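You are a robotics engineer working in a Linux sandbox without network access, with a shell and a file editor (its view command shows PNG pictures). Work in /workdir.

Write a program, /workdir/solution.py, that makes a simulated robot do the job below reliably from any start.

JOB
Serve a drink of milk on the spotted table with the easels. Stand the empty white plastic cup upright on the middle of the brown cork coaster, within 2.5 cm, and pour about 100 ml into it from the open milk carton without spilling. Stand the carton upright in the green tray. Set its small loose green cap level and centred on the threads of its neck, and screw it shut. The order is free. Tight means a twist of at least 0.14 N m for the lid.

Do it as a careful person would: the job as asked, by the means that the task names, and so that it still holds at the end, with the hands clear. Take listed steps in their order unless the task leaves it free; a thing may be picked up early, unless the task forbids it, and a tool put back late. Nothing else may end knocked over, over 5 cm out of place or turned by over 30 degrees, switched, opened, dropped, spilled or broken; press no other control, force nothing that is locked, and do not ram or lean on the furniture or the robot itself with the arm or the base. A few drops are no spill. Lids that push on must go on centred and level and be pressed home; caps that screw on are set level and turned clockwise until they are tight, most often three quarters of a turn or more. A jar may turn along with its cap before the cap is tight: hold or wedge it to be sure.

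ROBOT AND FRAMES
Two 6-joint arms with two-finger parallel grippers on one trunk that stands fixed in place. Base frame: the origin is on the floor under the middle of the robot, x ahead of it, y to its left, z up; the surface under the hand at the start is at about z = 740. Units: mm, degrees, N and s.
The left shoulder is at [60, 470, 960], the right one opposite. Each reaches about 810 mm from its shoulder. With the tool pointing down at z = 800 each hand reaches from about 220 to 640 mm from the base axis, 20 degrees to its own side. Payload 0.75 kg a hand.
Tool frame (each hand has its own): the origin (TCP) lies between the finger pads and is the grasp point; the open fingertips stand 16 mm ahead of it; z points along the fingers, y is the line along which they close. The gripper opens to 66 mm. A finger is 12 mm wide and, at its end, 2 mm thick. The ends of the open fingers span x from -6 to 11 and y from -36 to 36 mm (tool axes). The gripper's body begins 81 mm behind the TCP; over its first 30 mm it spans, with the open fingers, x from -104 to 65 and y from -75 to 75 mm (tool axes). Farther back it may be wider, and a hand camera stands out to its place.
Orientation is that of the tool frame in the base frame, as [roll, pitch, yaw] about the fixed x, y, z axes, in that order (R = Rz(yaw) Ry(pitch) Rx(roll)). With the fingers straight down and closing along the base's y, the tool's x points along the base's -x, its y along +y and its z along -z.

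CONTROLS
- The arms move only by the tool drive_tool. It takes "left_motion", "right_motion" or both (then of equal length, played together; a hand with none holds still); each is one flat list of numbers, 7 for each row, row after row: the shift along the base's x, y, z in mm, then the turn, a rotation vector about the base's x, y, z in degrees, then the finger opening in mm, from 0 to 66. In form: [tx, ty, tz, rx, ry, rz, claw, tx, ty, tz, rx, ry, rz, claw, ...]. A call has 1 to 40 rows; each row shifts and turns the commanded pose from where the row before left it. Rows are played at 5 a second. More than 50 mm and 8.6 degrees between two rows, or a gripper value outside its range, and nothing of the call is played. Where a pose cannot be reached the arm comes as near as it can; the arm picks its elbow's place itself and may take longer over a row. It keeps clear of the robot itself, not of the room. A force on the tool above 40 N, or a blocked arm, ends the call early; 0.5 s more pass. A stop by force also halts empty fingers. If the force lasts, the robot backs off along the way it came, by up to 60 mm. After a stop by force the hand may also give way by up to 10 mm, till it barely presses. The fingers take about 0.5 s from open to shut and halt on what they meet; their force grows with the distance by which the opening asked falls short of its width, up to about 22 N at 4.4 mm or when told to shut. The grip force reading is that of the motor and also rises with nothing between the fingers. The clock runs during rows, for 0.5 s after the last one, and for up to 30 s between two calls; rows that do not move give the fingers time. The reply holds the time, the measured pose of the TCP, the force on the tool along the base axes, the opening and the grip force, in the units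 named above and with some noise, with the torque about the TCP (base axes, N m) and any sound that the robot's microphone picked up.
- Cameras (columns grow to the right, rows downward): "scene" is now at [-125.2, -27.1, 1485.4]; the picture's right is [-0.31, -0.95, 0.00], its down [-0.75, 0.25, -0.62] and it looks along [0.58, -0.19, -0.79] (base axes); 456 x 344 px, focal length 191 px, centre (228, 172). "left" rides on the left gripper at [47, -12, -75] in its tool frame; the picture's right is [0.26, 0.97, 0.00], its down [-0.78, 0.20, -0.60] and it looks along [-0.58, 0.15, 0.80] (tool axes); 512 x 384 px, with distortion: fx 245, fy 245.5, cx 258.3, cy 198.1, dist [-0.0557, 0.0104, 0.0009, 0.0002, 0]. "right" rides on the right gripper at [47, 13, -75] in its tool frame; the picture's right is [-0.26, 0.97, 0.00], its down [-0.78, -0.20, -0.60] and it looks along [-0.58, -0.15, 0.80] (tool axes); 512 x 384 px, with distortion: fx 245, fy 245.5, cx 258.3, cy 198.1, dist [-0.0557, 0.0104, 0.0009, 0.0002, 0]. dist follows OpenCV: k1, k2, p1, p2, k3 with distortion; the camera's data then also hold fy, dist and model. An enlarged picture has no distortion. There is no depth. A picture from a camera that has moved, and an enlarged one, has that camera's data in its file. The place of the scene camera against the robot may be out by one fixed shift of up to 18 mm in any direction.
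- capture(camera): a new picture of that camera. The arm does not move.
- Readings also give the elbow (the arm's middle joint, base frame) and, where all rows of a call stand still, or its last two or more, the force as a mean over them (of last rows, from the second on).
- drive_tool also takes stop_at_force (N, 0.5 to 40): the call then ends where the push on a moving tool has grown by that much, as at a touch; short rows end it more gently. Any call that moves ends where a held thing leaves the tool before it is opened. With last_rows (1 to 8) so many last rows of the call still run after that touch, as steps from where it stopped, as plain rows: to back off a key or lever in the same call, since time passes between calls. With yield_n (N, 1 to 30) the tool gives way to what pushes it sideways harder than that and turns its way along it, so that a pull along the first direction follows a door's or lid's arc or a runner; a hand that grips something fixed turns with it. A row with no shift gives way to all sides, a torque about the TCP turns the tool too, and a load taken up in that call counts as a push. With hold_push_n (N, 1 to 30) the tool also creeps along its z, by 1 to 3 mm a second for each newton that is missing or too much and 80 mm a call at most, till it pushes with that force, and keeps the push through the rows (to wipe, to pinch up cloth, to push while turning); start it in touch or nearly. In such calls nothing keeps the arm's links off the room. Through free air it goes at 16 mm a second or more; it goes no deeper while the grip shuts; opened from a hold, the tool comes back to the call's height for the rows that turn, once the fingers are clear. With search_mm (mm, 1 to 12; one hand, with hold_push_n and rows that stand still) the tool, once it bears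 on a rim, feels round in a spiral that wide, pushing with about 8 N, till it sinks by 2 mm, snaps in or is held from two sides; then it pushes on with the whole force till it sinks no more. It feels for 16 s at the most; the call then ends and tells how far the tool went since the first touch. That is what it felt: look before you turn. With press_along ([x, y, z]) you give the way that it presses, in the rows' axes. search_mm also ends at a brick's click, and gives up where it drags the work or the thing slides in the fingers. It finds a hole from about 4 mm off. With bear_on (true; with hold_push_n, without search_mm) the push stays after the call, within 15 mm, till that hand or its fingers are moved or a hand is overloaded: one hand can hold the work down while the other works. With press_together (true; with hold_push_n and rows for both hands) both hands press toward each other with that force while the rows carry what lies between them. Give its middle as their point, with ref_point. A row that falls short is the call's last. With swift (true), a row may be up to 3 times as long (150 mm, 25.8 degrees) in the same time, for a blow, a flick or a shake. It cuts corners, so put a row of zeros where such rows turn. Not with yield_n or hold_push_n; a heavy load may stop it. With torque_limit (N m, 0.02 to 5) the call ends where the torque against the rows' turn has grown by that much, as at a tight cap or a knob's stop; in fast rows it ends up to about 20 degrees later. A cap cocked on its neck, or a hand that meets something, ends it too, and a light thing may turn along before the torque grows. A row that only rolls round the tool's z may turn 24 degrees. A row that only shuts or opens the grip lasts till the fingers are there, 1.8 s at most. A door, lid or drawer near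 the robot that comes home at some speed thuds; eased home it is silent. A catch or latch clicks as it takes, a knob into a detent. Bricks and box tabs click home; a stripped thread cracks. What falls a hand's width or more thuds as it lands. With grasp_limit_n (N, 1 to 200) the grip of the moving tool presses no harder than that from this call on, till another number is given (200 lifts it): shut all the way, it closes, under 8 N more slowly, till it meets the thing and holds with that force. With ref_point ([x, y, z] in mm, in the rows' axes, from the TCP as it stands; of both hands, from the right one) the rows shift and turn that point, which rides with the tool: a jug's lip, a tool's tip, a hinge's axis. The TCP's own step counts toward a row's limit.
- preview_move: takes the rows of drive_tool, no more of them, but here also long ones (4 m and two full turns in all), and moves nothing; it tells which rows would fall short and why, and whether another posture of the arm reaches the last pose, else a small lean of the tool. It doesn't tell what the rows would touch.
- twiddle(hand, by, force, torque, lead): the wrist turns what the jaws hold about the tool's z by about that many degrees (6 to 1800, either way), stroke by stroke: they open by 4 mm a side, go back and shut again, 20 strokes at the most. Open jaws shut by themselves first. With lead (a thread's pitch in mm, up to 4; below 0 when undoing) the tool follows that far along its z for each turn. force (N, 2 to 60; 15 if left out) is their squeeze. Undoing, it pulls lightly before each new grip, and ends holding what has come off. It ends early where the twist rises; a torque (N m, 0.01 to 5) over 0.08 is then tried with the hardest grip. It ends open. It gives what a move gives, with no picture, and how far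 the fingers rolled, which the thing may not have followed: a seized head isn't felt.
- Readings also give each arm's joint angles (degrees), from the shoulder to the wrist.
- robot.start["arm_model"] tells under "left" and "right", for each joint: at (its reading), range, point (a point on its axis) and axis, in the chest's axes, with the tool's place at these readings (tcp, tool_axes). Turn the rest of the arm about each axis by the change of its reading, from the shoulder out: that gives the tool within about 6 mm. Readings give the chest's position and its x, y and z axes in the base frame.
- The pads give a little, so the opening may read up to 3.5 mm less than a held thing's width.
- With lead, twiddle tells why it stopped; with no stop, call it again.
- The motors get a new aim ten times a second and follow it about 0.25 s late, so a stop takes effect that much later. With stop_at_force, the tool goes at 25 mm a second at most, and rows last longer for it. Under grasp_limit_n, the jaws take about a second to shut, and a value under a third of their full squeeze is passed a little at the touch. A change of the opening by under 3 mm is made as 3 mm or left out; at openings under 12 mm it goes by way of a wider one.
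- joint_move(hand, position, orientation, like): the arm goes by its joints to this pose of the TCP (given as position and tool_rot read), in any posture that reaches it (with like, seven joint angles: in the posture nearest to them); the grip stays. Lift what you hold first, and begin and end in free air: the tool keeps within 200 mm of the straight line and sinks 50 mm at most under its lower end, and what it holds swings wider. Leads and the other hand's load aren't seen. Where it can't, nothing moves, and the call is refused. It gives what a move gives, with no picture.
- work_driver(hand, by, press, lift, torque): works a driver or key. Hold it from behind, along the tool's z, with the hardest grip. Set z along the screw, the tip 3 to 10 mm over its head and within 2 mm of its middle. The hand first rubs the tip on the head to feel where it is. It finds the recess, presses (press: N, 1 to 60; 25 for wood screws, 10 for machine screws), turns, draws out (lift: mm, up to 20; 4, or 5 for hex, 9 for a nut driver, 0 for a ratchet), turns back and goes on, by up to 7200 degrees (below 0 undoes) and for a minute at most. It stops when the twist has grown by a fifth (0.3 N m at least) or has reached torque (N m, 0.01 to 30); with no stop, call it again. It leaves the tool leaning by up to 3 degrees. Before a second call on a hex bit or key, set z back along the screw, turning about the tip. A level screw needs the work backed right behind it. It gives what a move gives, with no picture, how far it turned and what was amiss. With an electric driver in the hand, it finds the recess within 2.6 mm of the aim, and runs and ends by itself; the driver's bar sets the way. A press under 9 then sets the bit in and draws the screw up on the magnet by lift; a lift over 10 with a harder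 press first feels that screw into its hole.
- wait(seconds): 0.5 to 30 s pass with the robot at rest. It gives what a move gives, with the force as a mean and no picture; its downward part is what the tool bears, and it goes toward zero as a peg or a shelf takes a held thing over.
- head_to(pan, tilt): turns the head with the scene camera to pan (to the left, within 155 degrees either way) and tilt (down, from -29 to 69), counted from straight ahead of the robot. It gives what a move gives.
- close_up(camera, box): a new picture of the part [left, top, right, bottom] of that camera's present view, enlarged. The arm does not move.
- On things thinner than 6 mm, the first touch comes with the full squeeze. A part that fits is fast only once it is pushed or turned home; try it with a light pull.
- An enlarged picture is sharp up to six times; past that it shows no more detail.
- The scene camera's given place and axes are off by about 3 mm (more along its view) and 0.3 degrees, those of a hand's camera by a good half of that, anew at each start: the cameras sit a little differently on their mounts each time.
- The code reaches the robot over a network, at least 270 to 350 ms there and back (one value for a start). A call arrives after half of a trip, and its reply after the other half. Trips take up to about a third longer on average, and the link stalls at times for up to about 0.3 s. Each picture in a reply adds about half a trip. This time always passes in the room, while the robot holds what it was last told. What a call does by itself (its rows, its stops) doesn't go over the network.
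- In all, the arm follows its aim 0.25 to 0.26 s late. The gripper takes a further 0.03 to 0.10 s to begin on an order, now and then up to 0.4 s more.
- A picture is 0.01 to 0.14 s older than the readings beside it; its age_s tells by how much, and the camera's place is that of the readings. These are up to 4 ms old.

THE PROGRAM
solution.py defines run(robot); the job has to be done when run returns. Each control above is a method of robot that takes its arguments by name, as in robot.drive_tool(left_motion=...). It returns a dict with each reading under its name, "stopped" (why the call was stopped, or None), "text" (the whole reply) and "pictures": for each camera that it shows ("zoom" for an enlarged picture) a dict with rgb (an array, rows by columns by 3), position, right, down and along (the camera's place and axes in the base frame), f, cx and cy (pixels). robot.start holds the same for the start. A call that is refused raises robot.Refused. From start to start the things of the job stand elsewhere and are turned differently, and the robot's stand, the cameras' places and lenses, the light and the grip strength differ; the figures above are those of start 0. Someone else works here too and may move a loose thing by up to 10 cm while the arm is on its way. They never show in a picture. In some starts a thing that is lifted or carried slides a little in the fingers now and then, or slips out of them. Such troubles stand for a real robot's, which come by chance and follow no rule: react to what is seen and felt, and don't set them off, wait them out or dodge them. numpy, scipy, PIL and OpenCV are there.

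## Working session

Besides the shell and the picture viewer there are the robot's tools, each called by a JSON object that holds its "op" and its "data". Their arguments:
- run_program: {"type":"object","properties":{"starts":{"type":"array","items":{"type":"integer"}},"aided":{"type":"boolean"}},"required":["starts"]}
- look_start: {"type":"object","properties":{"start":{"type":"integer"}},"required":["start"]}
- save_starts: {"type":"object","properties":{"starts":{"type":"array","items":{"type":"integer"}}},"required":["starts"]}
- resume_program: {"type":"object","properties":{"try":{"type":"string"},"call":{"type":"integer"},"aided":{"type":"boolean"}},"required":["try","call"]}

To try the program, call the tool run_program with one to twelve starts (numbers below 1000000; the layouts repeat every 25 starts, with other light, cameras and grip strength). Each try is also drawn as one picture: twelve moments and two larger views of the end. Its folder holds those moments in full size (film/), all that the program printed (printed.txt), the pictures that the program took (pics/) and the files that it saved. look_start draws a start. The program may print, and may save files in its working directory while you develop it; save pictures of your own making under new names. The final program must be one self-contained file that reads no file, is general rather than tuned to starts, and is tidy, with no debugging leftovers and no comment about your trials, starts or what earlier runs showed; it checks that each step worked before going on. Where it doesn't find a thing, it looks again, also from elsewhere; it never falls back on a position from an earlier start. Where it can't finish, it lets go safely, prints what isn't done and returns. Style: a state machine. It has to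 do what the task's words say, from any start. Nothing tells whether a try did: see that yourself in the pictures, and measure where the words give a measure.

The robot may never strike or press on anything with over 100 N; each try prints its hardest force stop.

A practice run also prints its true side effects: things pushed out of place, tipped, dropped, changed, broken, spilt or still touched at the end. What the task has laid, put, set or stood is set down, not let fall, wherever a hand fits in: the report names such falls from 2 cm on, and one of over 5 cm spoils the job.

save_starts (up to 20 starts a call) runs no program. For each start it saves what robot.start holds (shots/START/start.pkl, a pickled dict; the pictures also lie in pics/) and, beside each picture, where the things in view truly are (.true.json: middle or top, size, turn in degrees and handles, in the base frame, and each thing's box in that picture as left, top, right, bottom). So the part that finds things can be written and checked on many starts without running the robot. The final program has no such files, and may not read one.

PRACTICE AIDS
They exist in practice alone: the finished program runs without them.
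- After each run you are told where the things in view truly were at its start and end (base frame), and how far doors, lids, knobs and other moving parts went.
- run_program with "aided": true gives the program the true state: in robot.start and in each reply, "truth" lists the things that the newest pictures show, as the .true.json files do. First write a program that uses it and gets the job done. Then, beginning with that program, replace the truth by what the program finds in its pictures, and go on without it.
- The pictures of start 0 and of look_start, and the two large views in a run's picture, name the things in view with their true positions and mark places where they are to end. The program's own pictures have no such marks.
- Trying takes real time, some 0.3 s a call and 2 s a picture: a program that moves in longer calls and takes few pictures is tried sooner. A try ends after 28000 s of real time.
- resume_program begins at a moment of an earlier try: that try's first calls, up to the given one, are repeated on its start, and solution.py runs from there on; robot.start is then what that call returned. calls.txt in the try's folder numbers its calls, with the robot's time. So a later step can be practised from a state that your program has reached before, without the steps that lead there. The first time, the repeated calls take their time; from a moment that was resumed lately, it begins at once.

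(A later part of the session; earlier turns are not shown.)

{"op": "run_program", "data": {"starts": [3018,5000,5002,5003,5005,5007,5009,5010,5011,5013,5015,5024]}}

```text
start 3018: the program ran to its end; ended at 417 s after 190 calls; force stops 0; side effects: none; picture: runs/059_start3018/film.png
truly, at the start (base frame, mm): plastic cup middle [518.0, -189.0, 782.0], turned -75.0 degrees; cork coaster back middle [297.0, -186.0, 742.0], turned -34.0 degrees; long life milk carton middle [435.0, -70.0, 842.0], turned 18.0 degrees; finished tray top [340.0, 90.0, 744.0], turned -90.0 degrees; finished work tray middle [340.0, 90.0, 752.0], turned -90.0 degrees; pencil sketch middle [405.0, -175.0, 740.0], its own corners [[396.0, 7.0, 740.0], [231.0, -123.0, 740.0], [414.0, -357.0, 741.0], [579.0, -227.0, 740.0]], 100% lying open; coloured pencil middle [278.0, -299.0, 744.0], turned -160.0 degrees; lid middle [300.0, 220.0, 745.0], turned -180.0 degrees; near table easel board middle [573.0, 228.0, 909.0], turned to 56.2 degrees (shut 20.0, open 80.0); flower painting middle [539.0, 278.0, 885.0], turned -90.0 degrees; blank canvas middle [554.0, -532.0, 952.0], turned -90.0 degrees; far table easel board middle [543.0, -522.0, 909.0], turned to 56.2 degrees (shut 20.0, open 80.0)
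truly, at the end (base frame, mm): plastic cup middle [302.0, -188.0, 786.0], turned -67.0 degrees; cork coaster back middle [296.0, -189.0, 742.0], turned -32.0 degrees; long life milk carton middle [309.0, 79.0, 845.0], turned 76.0 degrees; finished tray top [340.0, 90.0, 744.0], turned -90.0 degrees; blank canvas middle [553.0, -532.0, 952.0], turned -90.0 degrees; far table easel board middle [543.0, -522.0, 909.0], turned to 56.2 degrees (shut 20.0, open 80.0); pencil sketch middle [365.0, -635.0, 740.0], its own corners [[465.0, -535.0, 740.0], [255.0, -546.0, 740.0], [265.0, -735.0, 740.0], [475.0, -724.0, 740.0]], 100% lying open; lid middle [300.0, 220.0, 745.0], turned -180.0 degrees; flower painting middle [539.0, 278.0, 885.0], turned -90.0 degrees; near table easel board middle [573.0, 228.0, 909.0], turned to 56.2 degrees (shut 20.0, open 80.0); coloured pencil middle [278.0, -299.0, 744.0], turned -160.0 degrees
truly, parts that move: near table easel board turns from 20 (shut) to 80 (open) degrees: 56.2 at the start, 56.2 to 56.2 on the way, 56.2 at the end; far table easel board turns from 20 (shut) to 80 (open) degrees: 56.2 at the start, 56.2 to 56.2 on the way, 56.2 at the end; far table easel stay turns from -45 (shut) to 60 (open) degrees: 0.2 at the start, 0.2 to 0.2 on the way, 0.2 at the end; near table easel stay turns from -45 (shut) to 60 (open) degrees: 0.2 at the start, 0.2 to 0.2 on the way, 0.2 at the end
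pour: the cup is not to be seen
survey: the cup can't be found
survey: the cup can't be found
survey: the cup can't be found
survey: the cup can't be found
survey: the cup can't be found
Not done: the cup is not on the coaster; the cup holds only 0 ml; the cap is not screwed on

start 5000: the program ran to its end; ended at 569 s after 350 calls; force stops 0; side effects: none; picture: runs/059_start5000/film.png
truly, at the start (base frame, mm): plastic cup middle [535.0, -242.0, 782.0], turned 17.0 degrees; cork coaster back middle [247.0, -226.0, 742.0], turned 143.0 degrees; long life milk carton middle [414.0, -154.0, 842.0], turned 52.0 degrees; finished tray top [340.0, 40.0, 744.0], turned -90.0 degrees; finished work tray middle [340.0, 40.0, 752.0], turned -90.0 degrees; lid middle [300.0, 170.0, 745.0], turned 180.0 degrees; near table easel board middle [573.0, 178.0, 909.0], turned to 56.2 degrees (shut 20.0, open 80.0); flower painting middle [540.0, 228.0, 885.0], turned -90.0 degrees; pencil sketch middle [405.0, -225.0, 740.0], its own corners [[396.0, -44.0, 740.0], [231.0, -173.0, 740.0], [414.0, -407.0, 741.0], [579.0, -278.0, 740.0]], 100% lying open; coloured pencil middle [278.0, -349.0, 744.0], turned -160.0 degrees; blank canvas middle [553.0, -582.0, 952.0], turned -90.0 degrees; far table easel board middle [543.0, -572.0, 909.0], turned to 56.2 degrees (shut 20.0, open 80.0)
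truly, at the end (base frame, mm): plastic cup middle [248.0, -227.0, 786.0], turned 23.0 degrees; cork coaster back middle [246.0, -227.0, 742.0], turned 144.0 degrees; long life milk carton middle [324.0, 56.0, 845.0], turned 90.0 degrees; blank canvas middle [553.0, -582.0, 952.0], turned -90.0 degrees; far table easel board middle [543.0, -572.0, 909.0], turned to 56.2 degrees (shut 20.0, open 80.0); lid middle [324.0, 56.0, 945.0], turned -154.0 degrees; pencil sketch middle [365.0, -685.0, 740.0], its own corners [[465.0, -585.0, 740.0], [255.0, -596.0, 740.0], [265.0, -785.0, 740.0], [474.0, -775.0, 740.0]], 100% lying open; coloured pencil middle [278.0, -349.0, 744.0], turned -160.0 degrees; flower painting middle [540.0, 228.0, 885.0], turned -90.0 degrees; near table easel board middle [573.0, 178.0, 909.0], turned to 56.2 degrees (shut 20.0, open 80.0)
truly, parts that move: near table easel board turns from 20 (shut) to 80 (open) degrees: 56.2 at the start, 56.2 to 56.2 on the way, 56.2 at the end; far table easel board turns from 20 (shut) to 80 (open) degrees: 56.2 at the start, 56.2 to 56.2 on the way, 56.2 at the end; far table easel stay turns from -45 (shut) to 60 (open) degrees: 0.2 at the start, 0.2 to 0.2 on the way, 0.2 at the end; near table easel stay turns from -45 (shut) to 60 (open) degrees: 0.2 at the start, 0.2 to 0.2 on the way, 0.2 at the end
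Done: 98 ml served, carton shut and in the tray.

start 5002: the program ran to its end; ended at 562 s after 340 calls; force stops 0; side effects: none; picture: runs/059_start5002/film.png
truly, at the start (base frame, mm): plastic cup middle [406.0, -167.0, 782.0], turned -30.0 degrees; cork coaster back middle [261.0, -182.0, 742.0], turned 92.0 degrees; long life milk carton middle [323.0, -52.0, 842.0], turned -14.0 degrees; finished tray top [340.0, 90.0, 744.0], turned -90.0 degrees; finished work tray middle [340.0, 90.0, 752.0], turned -90.0 degrees; pencil sketch middle [405.0, -175.0, 740.0], its own corners [[396.0, 7.0, 740.0], [231.0, -123.0, 740.0], [414.0, -357.0, 741.0], [579.0, -227.0, 740.0]], 100% lying open; coloured pencil middle [278.0, -299.0, 744.0], turned -160.0 degrees; blank canvas middle [554.0, -532.0, 952.0], turned -90.0 degrees; far table easel board middle [543.0, -522.0, 909.0], turned to 56.2 degrees (shut 20.0, open 80.0); lid middle [300.0, 220.0, 745.0], turned -180.0 degrees; near table easel board middle [573.0, 228.0, 909.0], turned to 56.2 degrees (shut 20.0, open 80.0); flower painting middle [539.0, 278.0, 885.0], turned -90.0 degrees
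truly, at the end (base frame, mm): plastic cup middle [262.0, -186.0, 786.0], turned 10.0 degrees; cork coaster back middle [262.0, -181.0, 742.0], turned 92.0 degrees; long life milk carton middle [324.0, 95.0, 845.0], turned 46.0 degrees; blank canvas middle [553.0, -532.0, 952.0], turned -90.0 degrees; far table easel board middle [543.0, -522.0, 909.0], turned to 56.2 degrees (shut 20.0, open 80.0); lid middle [324.0, 95.0, 945.0], turned -153.0 degrees; pencil sketch middle [365.0, -635.0, 740.0], its own corners [[465.0, -535.0, 740.0], [255.0, -546.0, 740.0], [265.0, -735.0, 740.0], [475.0, -724.0, 740.0]], 100% lying open; flower painting middle [539.0, 278.0, 885.0], turned -90.0 degrees; coloured pencil middle [278.0, -299.0, 744.0], turned -160.0 degrees; near table easel board middle [573.0, 228.0, 909.0], turned to 56.2 degrees (shut 20.0, open 80.0)
truly, parts that move: far table easel board turns from 20 (shut) to 80 (open) degrees: 56.2 at the start, 56.2 to 56.2 on the way, 56.2 at the end; near table easel board turns from 20 (shut) to 80 (open) degrees: 56.2 at the start, 56.2 to 56.2 on the way, 56.2 at the end; far table easel stay turns from -45 (shut) to 60 (open) degrees: 0.2 at the start, 0.2 to 0.2 on the way, 0.2 at the end; near table easel stay turns from -45 (shut) to 60 (open) degrees: 0.2 at the start, 0.2 to 0.2 on the way, 0.2 at the end
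Done: 106 ml served, carton shut and in the tray.

start 5003: the program ran to its end; ended at 566 s after 349 calls; force stops 0; side effects: none; picture: runs/059_start5003/film.png
truly, at the start (base frame, mm): plastic cup middle [519.0, -115.0, 782.0], turned 115.0 degrees; cork coaster back middle [404.0, -236.0, 742.0], turned 168.0 degrees; long life milk carton middle [296.0, -140.0, 842.0], turned -45.0 degrees; finished tray top [336.0, 45.0, 744.0], turned 87.0 degrees; finished work tray middle [336.0, 45.0, 752.0], turned 87.0 degrees; pencil sketch middle [455.0, -225.0, 740.0], its own corners [[446.0, -43.0, 740.0], [281.0, -173.0, 740.0], [464.0, -407.0, 741.0], [629.0, -277.0, 740.0]], 100% lying open; lid middle [350.0, 170.0, 745.0], turned -180.0 degrees; coloured pencil middle [328.0, -349.0, 744.0], turned -160.0 degrees; near table easel board middle [623.0, 178.0, 909.0], turned to 56.2 degrees (shut 20.0, open 80.0); flower painting middle [589.0, 228.0, 885.0], turned -90.0 degrees; far table easel board middle [593.0, -572.0, 909.0], turned to 56.2 degrees (shut 20.0, open 80.0); blank canvas middle [604.0, -582.0, 952.0], turned -90.0 degrees
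truly, at the end (base frame, mm): plastic cup middle [406.0, -239.0, 786.0], turned 165.0 degrees; cork coaster back middle [403.0, -234.0, 742.0], turned 170.0 degrees; long life milk carton middle [319.0, 34.0, 845.0], turned -105.0 degrees; blank canvas middle [603.0, -582.0, 952.0], turned -90.0 degrees; far table easel board middle [593.0, -572.0, 909.0], turned to 56.2 degrees (shut 20.0, open 80.0); lid middle [319.0, 34.0, 945.0], turned -153.0 degrees; pencil sketch middle [415.0, -685.0, 740.0], its own corners [[515.0, -585.0, 740.0], [305.0, -596.0, 740.0], [315.0, -785.0, 740.0], [525.0, -774.0, 740.0]], 100% lying open; coloured pencil middle [329.0, -349.0, 744.0], turned -160.0 degrees
truly, parts that move: near table easel board turns from 20 (shut) to 80 (open) degrees: 56.2 at the start, 56.2 to 56.2 on the way, 56.2 at the end; far table easel board turns from 20 (shut) to 80 (open) degrees: 56.2 at the start, 56.2 to 56.2 on the way, 56.2 at the end; near table easel stay turns from -45 (shut) to 60 (open) degrees: 0.2 at the start, 0.2 to 0.2 on the way, 0.2 at the end; far table easel stay turns from -45 (shut) to 60 (open) degrees: 0.2 at the start, 0.2 to 0.2 on the way, 0.2 at the end
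Done: 99 ml served, carton shut and in the tray.

start 5005: the program ran to its end; ended at 601 s after 350 calls; force stops 0; side effects: none; picture: runs/059_start5005/film.png
truly, at the start (base frame, mm): plastic cup middle [478.0, -186.0, 782.0], turned -51.0 degrees; cork coaster back middle [253.0, -240.0, 742.0], turned -71.0 degrees; long life milk carton middle [324.0, -129.0, 842.0], turned 4.0 degrees; finished tray top [290.0, 40.0, 744.0], turned -90.0 degrees; near table easel board middle [523.0, 178.0, 909.0], turned to 56.2 degrees (shut 20.0, open 80.0); finished work tray middle [290.0, 40.0, 752.0], turned -90.0 degrees; flower painting middle [490.0, 228.0, 885.0], turned -90.0 degrees; lid middle [250.0, 170.0, 745.0], turned 180.0 degrees; blank canvas middle [503.0, -582.0, 952.0], turned -90.0 degrees; pencil sketch middle [355.0, -225.0, 740.0], its own corners [[346.0, -44.0, 740.0], [181.0, -173.0, 740.0], [364.0, -407.0, 741.0], [529.0, -278.0, 740.0]], 100% lying open; coloured pencil middle [228.0, -349.0, 744.0], turned -160.0 degrees; far table easel board middle [493.0, -572.0, 909.0], turned to 56.2 degrees (shut 20.0, open 80.0)
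truly, at the end (base frame, mm): plastic cup middle [254.0, -248.0, 786.0], turned -22.0 degrees; cork coaster back middle [251.0, -244.0, 742.0], turned -77.0 degrees; long life milk carton middle [274.0, 30.0, 845.0], turned -76.0 degrees; blank canvas middle [503.0, -582.0, 952.0], turned -90.0 degrees; far table easel board middle [493.0, -572.0, 909.0], turned to 56.2 degrees (shut 20.0, open 80.0); flower painting middle [490.0, 228.0, 885.0], turned -90.0 degrees; pencil sketch middle [315.0, -685.0, 740.0], its own corners [[415.0, -585.0, 740.0], [205.0, -596.0, 740.0], [215.0, -785.0, 740.0], [424.0, -775.0, 740.0]], 100% lying open; lid middle [274.0, 30.0, 945.0], turned -32.0 degrees; coloured pencil middle [228.0, -349.0, 744.0], turned -160.0 degrees; near table easel board middle [523.0, 178.0, 909.0], turned to 56.2 degrees (shut 20.0, open 80.0)
truly, parts that move: near table easel board turns from 20 (shut) to 80 (open) degrees: 56.2 at the start, 56.2 to 56.2 on the way, 56.2 at the end; far table easel board turns from 20 (shut) to 80 (open) degrees: 56.2 at the start, 56.2 to 56.2 on the way, 56.2 at the end; far table easel stay turns from -45 (shut) to 60 (open) degrees: 0.2 at the start, 0.2 to 0.2 on the way, 0.2 at the end; near table easel stay turns from -45 (shut) to 60 (open) degrees: 0.2 at the start, 0.2 to 0.2 on the way, 0.2 at the end
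Done: 98 ml served, carton shut and in the tray.

start 5007: the program ran to its end; ended at 563 s after 359 calls; force stops 0; side effects: none; picture: runs/059_start5007/film.png
truly, at the start (base frame, mm): plastic cup middle [435.0, -205.0, 782.0], turned 101.0 degrees; cork coaster back middle [316.0, -247.0, 742.0], turned 7.0 degrees; long life milk carton middle [301.0, -107.0, 842.0], turned 36.0 degrees; finished tray top [340.0, 40.0, 744.0], turned -90.0 degrees; finished work tray middle [340.0, 40.0, 752.0], turned -90.0 degrees; lid middle [300.0, 170.0, 745.0], turned 180.0 degrees; near table easel board middle [573.0, 178.0, 909.0], turned to 56.2 degrees (shut 20.0, open 80.0); flower painting middle [540.0, 228.0, 885.0], turned -90.0 degrees; coloured pencil middle [278.0, -349.0, 744.0], turned -160.0 degrees; pencil sketch middle [405.0, -225.0, 740.0], its own corners [[396.0, -44.0, 740.0], [231.0, -173.0, 741.0], [414.0, -407.0, 741.0], [579.0, -278.0, 740.0]], 100% lying open; blank canvas middle [553.0, -582.0, 952.0], turned -90.0 degrees; far table easel board middle [543.0, -572.0, 909.0], turned to 56.2 degrees (shut 20.0, open 80.0)
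truly, at the end (base frame, mm): plastic cup middle [316.0, -244.0, 786.0], turned 97.0 degrees; cork coaster back middle [314.0, -245.0, 742.0], turned 8.0 degrees; long life milk carton middle [329.0, 56.0, 845.0], turned -106.0 degrees; blank canvas middle [553.0, -582.0, 952.0], turned -90.0 degrees; far table easel board middle [543.0, -572.0, 909.0], turned to 56.2 degrees (shut 20.0, open 80.0); pencil sketch middle [365.0, -685.0, 740.0], its own corners [[465.0, -585.0, 740.0], [255.0, -596.0, 740.0], [265.0, -785.0, 740.0], [474.0, -775.0, 740.0]], 100% lying open; coloured pencil middle [278.0, -349.0, 744.0], turned -160.0 degrees; lid middle [329.0, 56.0, 945.0], turned -150.0 degrees; flower painting middle [540.0, 228.0, 885.0], turned -90.0 degrees; near table easel board middle [573.0, 178.0, 909.0], turned to 56.2 degrees (shut 20.0, open 80.0)
truly, parts that move: near table easel board turns from 20 (shut) to 80 (open) degrees: 56.2 at the start, 56.2 to 56.2 on the way, 56.2 at the end; far table easel board turns from 20 (shut) to 80 (open) degrees: 56.2 at the start, 56.2 to 56.2 on the way, 56.2 at the end; far table easel stay turns from -45 (shut) to 60 (open) degrees: 0.2 at the start, 0.2 to 0.2 on the way, 0.2 at the end; near table easel stay turns from -45 (shut) to 60 (open) degrees: 0.2 at the start, 0.2 to 0.2 on the way, 0.2 at the end
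Done: 99 ml served, carton shut and in the tray.

start 5009: the program ran to its end; ended at 953 s after 530 calls; force stops 0; side effects: none; picture: runs/059_start5009/film.png
truly, at the start (base frame, mm): plastic cup middle [598.0, -145.0, 782.0], turned -171.0 degrees; cork coaster back middle [446.0, -158.0, 742.0], turned 1.0 degrees; long life milk carton middle [355.0, -45.0, 842.0], turned -123.0 degrees; finished tray top [440.0, 140.0, 744.0], turned -90.0 degrees; finished work tray middle [440.0, 140.0, 752.0], turned -90.0 degrees; paint palette middle [450.0, -850.0, 745.0], turned -168.0 degrees; lid middle [400.0, 270.0, 745.0], turned -180.0 degrees; pencil sketch middle [465.0, -585.0, 740.0], its own corners [[565.0, -485.0, 740.0], [355.0, -496.0, 740.0], [365.0, -685.0, 740.0], [575.0, -674.0, 740.0]], 100% lying open; near table easel board middle [673.0, 278.0, 909.0], turned to 56.2 degrees (shut 20.0, open 80.0); flower painting middle [639.0, 328.0, 885.0], turned -90.0 degrees; pencil sketch middle [505.0, -125.0, 740.0], its own corners [[496.0, 57.0, 740.0], [331.0, -73.0, 740.0], [514.0, -307.0, 741.0], [679.0, -177.0, 740.0]], 100% lying open; blank canvas middle [654.0, -482.0, 952.0], turned -90.0 degrees; far table easel board middle [643.0, -472.0, 909.0], turned to 56.2 degrees (shut 20.0, open 80.0)
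truly, at the end (base frame, mm): plastic cup middle [451.0, -165.0, 786.0], turned -148.0 degrees; cork coaster back middle [441.0, -162.0, 742.0], turned -2.0 degrees; long life milk carton middle [410.0, 127.0, 845.0], turned -106.0 degrees; lid middle [410.0, 127.0, 945.0], turned -152.0 degrees; pencil sketch middle [465.0, -585.0, 740.0], its own corners [[565.0, -485.0, 740.0], [355.0, -496.0, 740.0], [365.0, -685.0, 740.0], [575.0, -674.0, 740.0]], 100% lying open; blank canvas middle [653.0, -482.0, 952.0], turned -90.0 degrees; far table easel board middle [643.0, -472.0, 909.0], turned to 56.2 degrees (shut 20.0, open 80.0)
truly, parts that move: near table easel board turns from 20 (shut) to 80 (open) degrees: 56.2 at the start, 56.2 to 56.2 on the way, 56.2 at the end; far table easel board turns from 20 (shut) to 80 (open) degrees: 56.2 at the start, 56.2 to 56.2 on the way, 56.2 at the end; far table easel stay turns from -45 (shut) to 60 (open) degrees: 0.2 at the start, 0.2 to 0.2 on the way, 0.2 at the end; near table easel stay turns from -45 (shut) to 60 (open) degrees: 0.2 at the start, 0.2 to 0.2 on the way, 0.2 at the end
pour: the carton did not come up with the hand
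Done: 94 ml served, carton shut and in the tray.

start 5010: the program ran to its end; ended at 594 s after 378 calls; force stops 0; side effects: none; picture: runs/059_start5010/film.png
truly, at the start (base frame, mm): plastic cup middle [537.0, -93.0, 782.0], turned -178.0 degrees; cork coaster back middle [388.0, -150.0, 742.0], turned 1.0 degrees; long life milk carton middle [323.0, -31.0, 842.0], turned -81.0 degrees; finished tray top [340.0, 140.0, 744.0], turned -90.0 degrees; finished work tray middle [340.0, 140.0, 752.0], turned -90.0 degrees; pencil sketch middle [405.0, -125.0, 740.0], its own corners [[396.0, 56.0, 740.0], [231.0, -73.0, 740.0], [414.0, -307.0, 741.0], [579.0, -178.0, 740.0]], 100% lying open; coloured pencil middle [278.0, -249.0, 744.0], turned -160.0 degrees; lid middle [300.0, 270.0, 745.0], turned 180.0 degrees; near table easel board middle [573.0, 278.0, 909.0], turned to 56.2 degrees (shut 20.0, open 80.0); flower painting middle [540.0, 328.0, 885.0], turned -90.0 degrees
truly, at the end (base frame, mm): plastic cup middle [387.0, -151.0, 786.0], turned -178.0 degrees; cork coaster back middle [388.0, -151.0, 742.0], turned 2.0 degrees; long life milk carton middle [347.0, 127.0, 845.0], turned -91.0 degrees; finished tray top [340.0, 139.0, 744.0], turned -90.0 degrees; lid middle [347.0, 127.0, 945.0], turned -126.0 degrees; blank canvas middle [553.0, -482.0, 952.0], turned -90.0 degrees; far table easel board middle [543.0, -472.0, 909.0], turned to 56.2 degrees (shut 20.0, open 80.0); pencil sketch middle [365.0, -585.0, 740.0], its own corners [[465.0, -485.0, 740.0], [255.0, -496.0, 740.0], [265.0, -685.0, 740.0], [475.0, -675.0, 740.0]], 100% lying open; flower painting middle [540.0, 328.0, 885.0], turned -90.0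 degrees; near table easel board middle [573.0, 278.0, 909.0], turned to 56.2 degrees (shut 20.0, open 80.0); finished work tray middle [340.0, 139.0, 752.0], turned -90.0 degrees
truly, parts that move: near table easel board turns from 20 (shut) to 80 (open) degrees: 56.2 at the start, 56.2 to 56.2 on the way, 56.2 at the end; far table easel board turns from 20 (shut) to 80 (open) degrees: 56.2 at the start, 56.2 to 56.2 on the way, 56.2 at the end; near table easel stay turns from -45 (shut) to 60 (open) degrees: 0.2 at the start, 0.2 to 0.2 on the way, 0.2 at the end
Done: 97 ml served, carton shut and in the tray.

start 5011: the program ran to its end; ended at 594 s after 381 calls; force stops 0; side effects: none; picture: runs/059_start5011/film.png
truly, at the start (base frame, mm): plastic cup middle [542.0, -144.0, 782.0], turned 52.0 degrees; cork coaster back middle [410.0, -270.0, 742.0], turned 180.0 degrees; long life milk carton middle [303.0, -174.0, 842.0], turned 8.0 degrees; finished tray top [390.0, 40.0, 744.0], turned -90.0 degrees; finished work tray middle [390.0, 40.0, 752.0], turned -90.0 degrees; lid middle [350.0, 170.0, 745.0], turned 180.0 degrees; near table easel board middle [623.0, 178.0, 909.0], turned to 56.2 degrees (shut 20.0, open 80.0); flower painting middle [590.0, 228.0, 885.0], turned -90.0 degrees; coloured pencil middle [328.0, -349.0, 744.0], turned -160.0 degrees; pencil sketch middle [455.0, -225.0, 740.0], its own corners [[446.0, -44.0, 740.0], [281.0, -173.0, 740.0], [464.0, -407.0, 741.0], [629.0, -278.0, 740.0]], 100% lying open
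truly, at the end (base frame, mm): plastic cup middle [407.0, -281.0, 786.0], turned 53.0 degrees; cork coaster back middle [411.0, -270.0, 742.0], turned 180.0 degrees; long life milk carton middle [356.0, 41.0, 845.0], turned -106.0 degrees; blank canvas middle [603.0, -582.0, 952.0], turned -90.0 degrees; far table easel board middle [593.0, -572.0, 909.0], turned to 56.2 degrees (shut 20.0, open 80.0); pencil sketch middle [415.0, -685.0, 740.0], its own corners [[515.0, -585.0, 740.0], [305.0, -596.0, 740.0], [315.0, -785.0, 740.0], [524.0, -775.0, 740.0]], 100% lying open; lid middle [356.0, 41.0, 945.0], turned -153.0 degrees; coloured pencil middle [328.0, -349.0, 744.0], turned -160.0 degrees; flower painting middle [590.0, 228.0, 885.0], turned -90.0 degrees
truly, parts that move: near table easel board turns from 20 (shut) to 80 (open) degrees: 56.2 at the start, 56.2 to 56.2 on the way, 56.2 at the end; far table easel board turns from 20 (shut) to 80 (open) degrees: 56.2 at the start, 56.2 to 56.2 on the way, 56.2 at the end; near table easel stay turns from -45 (shut) to 60 (open) degrees: 0.2 at the start, 0.2 to 0.2 on the way, 0.2 at the end; far table easel stay turns from -45 (shut) to 60 (open) degrees: 0.2 at the start, 0.2 to 0.2 on the way, 0.2 at the end
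Done: 101 ml served, carton shut and in the tray.

start 5013: the program ran to its end; ended at 558 s after 336 calls; force stops 0; side effects: none; picture: runs/059_start5013/film.png
truly, at the start (base frame, mm): plastic cup middle [573.0, -285.0, 782.0], turned 32.0 degrees; cork coaster back middle [316.0, -196.0, 742.0], turned 25.0 degrees; long life milk carton middle [487.0, -122.0, 842.0], turned 107.0 degrees; finished tray top [340.0, 40.0, 744.0], turned -90.0 degrees; finished work tray middle [340.0, 40.0, 752.0], turned -90.0 degrees; lid middle [300.0, 170.0, 745.0], turned 180.0 degrees; near table easel board middle [573.0, 178.0, 909.0], turned to 56.2 degrees (shut 20.0, open 80.0); flower painting middle [540.0, 228.0, 885.0], turned -90.0 degrees; coloured pencil middle [278.0, -349.0, 744.0], turned -160.0 degrees; pencil sketch middle [405.0, -225.0, 740.0], its own corners [[396.0, -44.0, 740.0], [231.0, -173.0, 740.0], [414.0, -407.0, 741.0], [579.0, -278.0, 740.0]], 100% lying open
truly, at the end (base frame, mm): plastic cup middle [313.0, -200.0, 786.0], turned -13.0 degrees; cork coaster back middle [316.0, -198.0, 742.0], turned 26.0 degrees; long life milk carton middle [308.0, 45.0, 845.0], turned 60.0 degrees; blank canvas middle [553.0, -582.0, 952.0], turned -90.0 degrees; far table easel board middle [543.0, -572.0, 909.0], turned to 56.2 degrees (shut 20.0, open 80.0); pencil sketch middle [365.0, -685.0, 740.0], its own corners [[465.0, -585.0, 740.0], [255.0, -596.0, 740.0], [265.0, -785.0, 740.0], [474.0, -775.0, 740.0]], 100% lying open; lid middle [308.0, 45.0, 945.0], turned -154.0 degrees; coloured pencil middle [278.0, -349.0, 744.0], turned -160.0 degrees; flower painting middle [540.0, 228.0, 885.0], turned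 -90.0 degrees; near table easel board middle [573.0, 178.0, 909.0], turned to 56.2 degrees (shut 20.0, open 80.0)
truly, parts that move: near table easel board turns from 20 (shut) to 80 (open) degrees: 56.2 at the start, 56.2 to 56.2 on the way, 56.2 at the end; far table easel board turns from 20 (shut) to 80 (open) degrees: 56.2 at the start, 56.2 to 56.2 on the way, 56.2 at the end; far table easel stay turns from -45 (shut) to 60 (open) degrees: 0.2 at the start, 0.2 to 0.2 on the way, 0.2 at the end; near table easel stay turns from -45 (shut) to 60 (open) degrees: 0.2 at the start, 0.2 to 0.2 on the way, 0.2 at the end
Done: 101 ml served, carton shut and in the tray.

start 5015: the program ran to its end; ended at 797 s after 432 calls; force stops 0; side effects: none; picture: runs/059_start5015/film.png
truly, at the start (base frame, mm): plastic cup middle [620.0, -177.0, 782.0], turned 68.0 degrees; cork coaster back middle [515.0, -148.0, 742.0], turned 164.0 degrees; long life milk carton middle [574.0, -33.0, 842.0], turned 142.0 degrees; finished tray top [508.0, 149.0, 744.0], turned 88.0 degrees; finished work tray middle [508.0, 149.0, 752.0], turned 88.0 degrees; lid middle [450.0, 270.0, 745.0], turned 180.0 degrees; paint palette middle [500.0, -850.0, 745.0], turned -168.0 degrees; pencil sketch middle [515.0, -585.0, 740.0], its own corners [[615.0, -485.0, 740.0], [405.0, -496.0, 740.0], [415.0, -686.0, 740.0], [625.0, -675.0, 740.0]], 100% lying open; near table easel board middle [723.0, 278.0, 909.0], turned to 56.2 degrees (shut 20.0, open 80.0); flower painting middle [690.0, 328.0, 885.0], turned -90.0 degrees
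truly, at the end (base frame, mm): plastic cup middle [514.0, -146.0, 786.0], turned 70.0 degrees; cork coaster back middle [515.0, -149.0, 742.0], turned 164.0 degrees; long life milk carton middle [476.0, 138.0, 845.0], turned -105.0 degrees; lid middle [476.0, 138.0, 945.0], turned 31.0 degrees; pencil sketch middle [515.0, -585.0, 740.0], its own corners [[615.0, -485.0, 740.0], [405.0, -496.0, 740.0], [415.0, -686.0, 740.0], [625.0, -675.0, 740.0]], 100% lying open
truly, parts that move: near table easel board turns from 20 (shut) to 80 (open) degrees: 56.2 at the start, 56.2 to 56.2 on the way, 56.2 at the end; far table easel board turns from 20 (shut) to 80 (open) degrees: 56.2 at the start, 56.2 to 56.2 on the way, 56.2 at the end; far table easel stay turns from -45 (shut) to 60 (open) degrees: 0.2 at the start, 0.2 to 0.2 on the way, 0.2 at the end
set_carton: the carton did not come up with the hand
Done: 99 ml served, carton shut and in the tray.

start 5024: the program ran to its end; ended at 600 s after 376 calls; force stops 0; side effects: none; picture: runs/059_start5024/film.png
truly, at the start (base frame, mm): plastic cup middle [469.0, -243.0, 782.0], turned -14.0 degrees; cork coaster back middle [320.0, -200.0, 742.0], turned 178.0 degrees; long life milk carton middle [349.0, -96.0, 842.0], turned -73.0 degrees; finished tray top [290.0, 90.0, 744.0], turned -90.0 degrees; blank canvas middle [503.0, -532.0, 952.0], turned -90.0 degrees; far table easel board middle [493.0, -522.0, 909.0], turned to 56.2 degrees (shut 20.0, open 80.0); near table easel board middle [523.0, 228.0, 909.0], turned to 56.2 degrees (shut 20.0, open 80.0); finished work tray middle [290.0, 90.0, 752.0], turned -90.0 degrees; flower painting middle [490.0, 278.0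, 885.0], turned -90.0 degrees; pencil sketch middle [355.0, -175.0, 740.0], its own corners [[346.0, 6.0, 740.0], [181.0, -123.0, 740.0], [364.0, -357.0, 741.0], [529.0, -227.0, 740.0]], 100% lying open; lid middle [250.0, 220.0, 745.0], turned 180.0 degrees; coloured pencil middle [228.0, -299.0, 744.0], turned -160.0 degrees; far table easel stay middle [511.0, -522.0, 800.0], turned to 0.2 degrees (shut -45.0, open 60.0); near table easel stay middle [541.0, 228.0, 800.0], turned to 0.2 degrees (shut -45.0, open 60.0); far table easel middle [572.0, -522.0, 760.0], turned 180.0 degrees
truly, at the end (base frame, mm): plastic cup middle [320.0, -198.0, 786.0], turned -8.0 degrees; cork coaster back middle [317.0, -201.0, 742.0], turned 179.0 degrees; long life milk carton middle [308.0, 94.0, 845.0], turned -120.0 degrees; finished tray top [290.0, 90.0, 744.0], turned -90.0 degrees; blank canvas middle [503.0, -532.0, 952.0], turned -90.0 degrees; far table easel board middle [493.0, -522.0, 909.0], turned to 56.2 degrees (shut 20.0, open 80.0); flower painting middle [490.0, 278.0, 885.0], turned -90.0 degrees; lid middle [308.0, 94.0, 945.0], turned -111.0 degrees; pencil sketch middle [315.0, -635.0, 740.0], its own corners [[415.0, -535.0, 740.0], [205.0, -546.0, 740.0], [215.0, -735.0, 740.0], [425.0, -725.0, 740.0]], 100% lying open; near table easel board middle [523.0, 228.0, 909.0], turned to 56.2 degrees (shut 20.0, open 80.0); coloured pencil middle [228.0, -299.0, 744.0], turned -160.0 degrees
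truly, parts that move: far table easel board turns from 20 (shut) to 80 (open) degrees: 56.2 at the start, 56.2 to 56.2 on the way, 56.2 at the end; near table easel board turns from 20 (shut) to 80 (open) degrees: 56.2 at the start, 56.2 to 56.2 on the way, 56.2 at the end; far table easel stay turns from -45 (shut) to 60 (open) degrees: 0.2 at the start, 0.2 to 0.2 on the way, 0.2 at the end; near table easel stay turns from -45 (shut) to 60 (open) degrees: 0.2 at the start, 0.2 to 0.2 on the way, 0.2 at the end
Done: 101 ml served, carton shut and in the tray.
```

```bash
cd /workdir; cat tools/pm.py; ls runs/059_start3018/pics | wc -l; tail -60 runs/059_start3018/calls.txt | cut -c1-150; ls runs/059_start3018/pics/*.png | tail -50 | xargs -n1 basename | tr '\n' ' '
```

```text
exec(open('/workdir/tools/lib.py').read())
# pm.py run cols scale n1 n2 .. : the pictures of a final-form run by their numbers
d=rundir(sys.argv[1]); ims=[];lab=[]
for n in sys.argv[4:]:
    f=sorted(glob.glob(f'{d}/pics/{int(n):03d}_*.png'))[0]; ims.append(cv2.resize(cv2.imread(f)[...,::-1],(456,344))); lab.append(f.split('/')[-1][:-4])
mont(ims,int(sys.argv[2]),labels=lab,sc=float(sys.argv[3]))
190
131 286.6 s capture
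132 292.8 s drive_tool
133 294.4 s wait
134 295.7 s wait
135 296.0 s close_up
136 296.6 s close_up
137 298.2 s close_up
138 302.1 s drive_tool
139 302.4 s capture
140 307.2 s drive_tool
141 307.5 s capture
142 313.3 s drive_tool
143 314.6 s wait
144 316.0 s wait
145 316.4 s close_up
146 316.9 s close_up
147 318.6 s close_up
148 322.5 s drive_tool
149 322.8 s capture
150 327.6 s drive_tool
151 327.9 s capture
152 333.9 s drive_tool
153 335.2 s wait
154 336.6 s wait
155 336.9 s close_up
156 337.4 s close_up
157 339.0 s close_up
158 342.9 s drive_tool
159 343.2 s capture
160 347.9 s drive_tool
161 348.3 s capture
162 354.3 s drive_tool
163 355.6 s wait
164 357.0 s wait
165 357.4 s close_up
166 357.9 s close_up
167 359.5 s close_up
168 363.4 s drive_tool
169 363.8 s capture
170 368.5 s drive_tool
171 368.9 s capture
172 374.8 s drive_tool
173 376.2 s wait
174 377.6 s wait
175 379.3 s drive_tool
176 379.6 s capture
177 380.2 s close_up
178 386.1 s drive_tool
179 386.4 s capture
180 387.0 s close_up
181 391.7 s drive_tool
182 394.4 s drive_tool
183 395.9 s drive_tool
184 397.4 s drive_tool
185 401.1 s drive_tool
186 405.8 s drive_tool
187 407.2 s joint_move
188 408.6 s joint_move
189 412.3 s drive_tool
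190 416.4 s drive_tool
108_zoom.png 110_right.png 113_right.png 115_zoom.png 116_zoom.png 117_zoom.png 124_right.png 125_zoom.png 128_right.png 131_right.png 133_right.png 137_zoom.png 140_right.png 141_zoom.png 144_right.png 145_zoom.png 146_zoom.png 147_zoom.png 148_zoom.png 149_zoom.png 152_zoom.png 153_zoom.png 154_zoom.png 155_zoom.png 157_left.png 160_left.png 164_zoom.png 165_zoom.png 167_zoom.png 169_left.png 171_left.png 176_zoom.png 177_zoom.png 178_zoom.png 180_left.png 182_left.png 187_zoom.png 188_zoom.png 189_zoom.png 191_left.png 193_left.png 198_zoom.png 199_zoom.png 200_zoom.png 202_left.png 204_left.png 210_right.png 211_zoom.png 213_right.png 214_zoom.png 
```

View /workdir/runs/059_start3018/film.png

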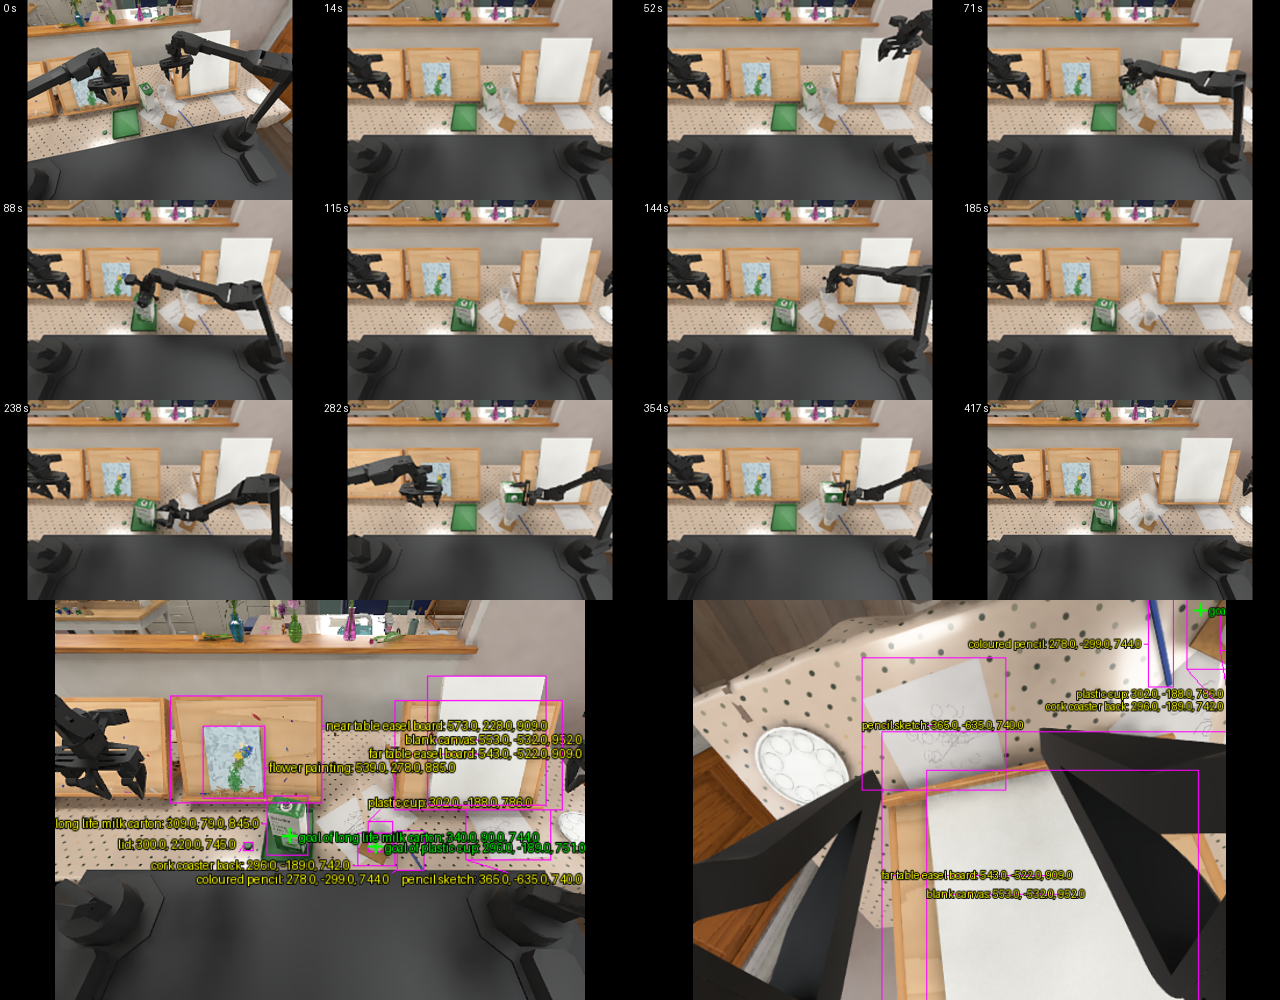

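```bash
cd /workdir; python3 tools/pm.py 059_start3018 4 0.7 116 145 146 147 148 152 153 154 155 157 160 164; grep -n "def find" -A42 src/60_skills.py | head -120; grep -n "def still_there" -A16 src/60_skills.py;  sed -n 71,133p src/70_job.py
```

```text
77:    def find(self, kind):
78-        """Looks for a thing where it was, then elsewhere. One whose place is hidden has stayed, unless it shows plainly."""
79-        if kind not in self.at:
80-            return self.search(kind, self.overview())
81-        sight = self.in_sight(kind)
82-        if sight > 0.3 and self.confirm(kind, self.at[kind], (self.SURE[kind] + 0.12) * min(sight / 0.8, 1)):
83-            return True
84-        return self.search(kind, self.overview(), enough=0.55 * (sight < 0.45)) or sight < 0.45
85-
86-    def still_there(self, kind):
87-        """Raises if the thing is seen elsewhere than it was; tells whether it was found at all."""
88-        before, found = self.at[kind], self.find(kind)
89-        if length(self.at[kind].p - before.p) > 8:
90-            raise Trouble(f"the {kind.name} has been moved")
91-        return found
92-
93-    def check_load(self, arm):
94-        """Makes sure that the hand still has its load, and learns from the hand's camera how that lies; tells whether it could."""
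95-        grasp = arm.load.grasp
96-        if not arm.holds:
97-            raise Trouble(f"the {grasp.kind.name} has slipped out")
98-        view = self.sight(arm)
99-        if grasp in SIDE_GRASPS:
100-            pose, share = CARTON_BODY.fit(arm.carried, [view], (6, 2, 0, 0, 6, 0))
101-            pose = pose if share > 0.25 else arm.carried
102-            arm.learn(pose @ Pose(-flap_shift(view, pose) * UP))
103-            return share > 0.25
104-        pose, share = grasp.kind.refit(arm.carried, view, (4, 4, 4, grasp.sway, grasp.sway, 2 * (not grasp.kind.round)))
105-        arm.learn(pose if share > 0.4 else arm.carried)
106-        return share > 0.4
107-
108-    def check_carton(self, arm, view):
109-        """Learns from afar how far the carton has slid lengthwise, which its long edges don't tell the hand's camera.
110-
111-        Along the line of sight the likeliest place is taken. What is left across the carton lies with the arm's readings.
112-        """
113-        expected, top = arm.carried, CARTON_TOP * UP
114-        pose, share = CARTON.refit(expected, view, (3, 3, 6, 0.5, 0.5, 0.5), arm.hulls())
115-        shift, sight = expected.local(pose.apply(top)) - top, top - expected.local(view.pose.p)
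116-        weighted = sight * (1, 1, 0.1)
117-        shift -= sight * (weighted @ shift) / (weighted @ sight)
118-        if share > 0.27:
119-            arm.learn(expected @ Pose(shift[2] * UP))
86:    def still_there(self, kind):
87-        """Raises if the thing is seen elsewhere than it was; tells whether it was found at all."""
88-        before, found = self.at[kind], self.find(kind)
89-        if length(self.at[kind].p - before.p) > 8:
90-            raise Trouble(f"the {kind.name} has been moved")
91-        return found
92-
93-    def check_load(self, arm):
94-        """Makes sure that the hand still has its load, and learns from the hand's camera how that lies; tells whether it could."""
95-        grasp = arm.load.grasp
96-        if not arm.holds:
97-            raise Trouble(f"the {grasp.kind.name} has slipped out")
98-        view = self.sight(arm)
99-        if grasp in SIDE_GRASPS:
100-            pose, share = CARTON_BODY.fit(arm.carried, [view], (6, 2, 0, 0, 6, 0))
101-            pose = pose if share > 0.25 else arm.carried
102-            arm.learn(pose @ Pose(-flap_shift(view, pose) * UP))
    def survey(self):
        """Finds all things anew that no hand holds."""
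        self.park()
        held = [arm.load.grasp.kind for arm in self.arms if arm.load]
        for kind in KINDS:
            if kind not in held and not (kind is CAP and self.find_cap_on_neck()) and not self.find(kind):
                self.at.pop(kind, None)
                self.look_round(kind)
        return self.choose

    def find_cap_on_neck(self):
        """Looks whether the cap, once it has left the table, sits on the neck."""
        if CARTON in self.at and (self.seated or CAP not in self.at):
            self.at.pop(CAP, None)
            self.seated = shows_cap(self.zoom_on(CARTON, self.at[CARTON]), self.at[CARTON])
            self.shut &= self.seated
            if self.seated and not self.shut:
                self.at[CAP] = standing(*self.at[CARTON].apply((NECK_TOP - 6) * UP))
        return self.seated

    def choose(self):
        cup_placed = CUP in self.at and self.off_centre() < (self.ON_COASTER if self.milk else 14)
        cup_ready = cup_placed or self.milk > 0
        carton_placed = CARTON in self.at and in_tray(self.at[TRAY], self.at[CARTON], 2)
        arm, has_cap = self.holding(CARTON), self.holding(CAP)
        if self.holding(CUP):
            return self.set_cup
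        if arm and (self.goal or not self.served and (arm.slipping or not cup_ready)):
            return self.put_carton_down()
        if not self.served:
            if arm:
                return self.pour
            return self.stage_carton if not self.staged else self.take_carton if cup_ready else self.take_cup
        if not (self.seated or has_cap):
            return self.take_cap
        if arm:
            if not carton_placed:
                return self.stand_carton
            if self.shut:
                return self.let_go
            return self.take_cap if not has_cap else self.screw_cap if self.seated else self.seat_cap
        if not self.shut:
            return self.take_carton
        if not cup_placed:
            return self.take_cup
        return None if carton_placed else self.store_carton

    def put_carton_down(self):
        return self.let_go if CARTON in self.at else self.set_carton

    def recover(self):
        """Frees the hands whose loads are gone or need no hand, and takes a loose cap out of the carton's way."""
        for arm in self.arms[::-1]:
            arm.read(self.robot.wait(seconds=0.5))
            if not arm.holds or self.supported(arm):
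                arm.slack = arm.unloaded_slack = np.zeros(6)
                self.release(arm)
            elif arm.load.grasp.kind is CAP:
                self.carry_to(arm, waiting_places(self.at[TRAY]))
        return self.survey if self.furniture else self.begin

    # ---- moving the carton: that clears the cup's way, and turns the carton for the pouring hand
```

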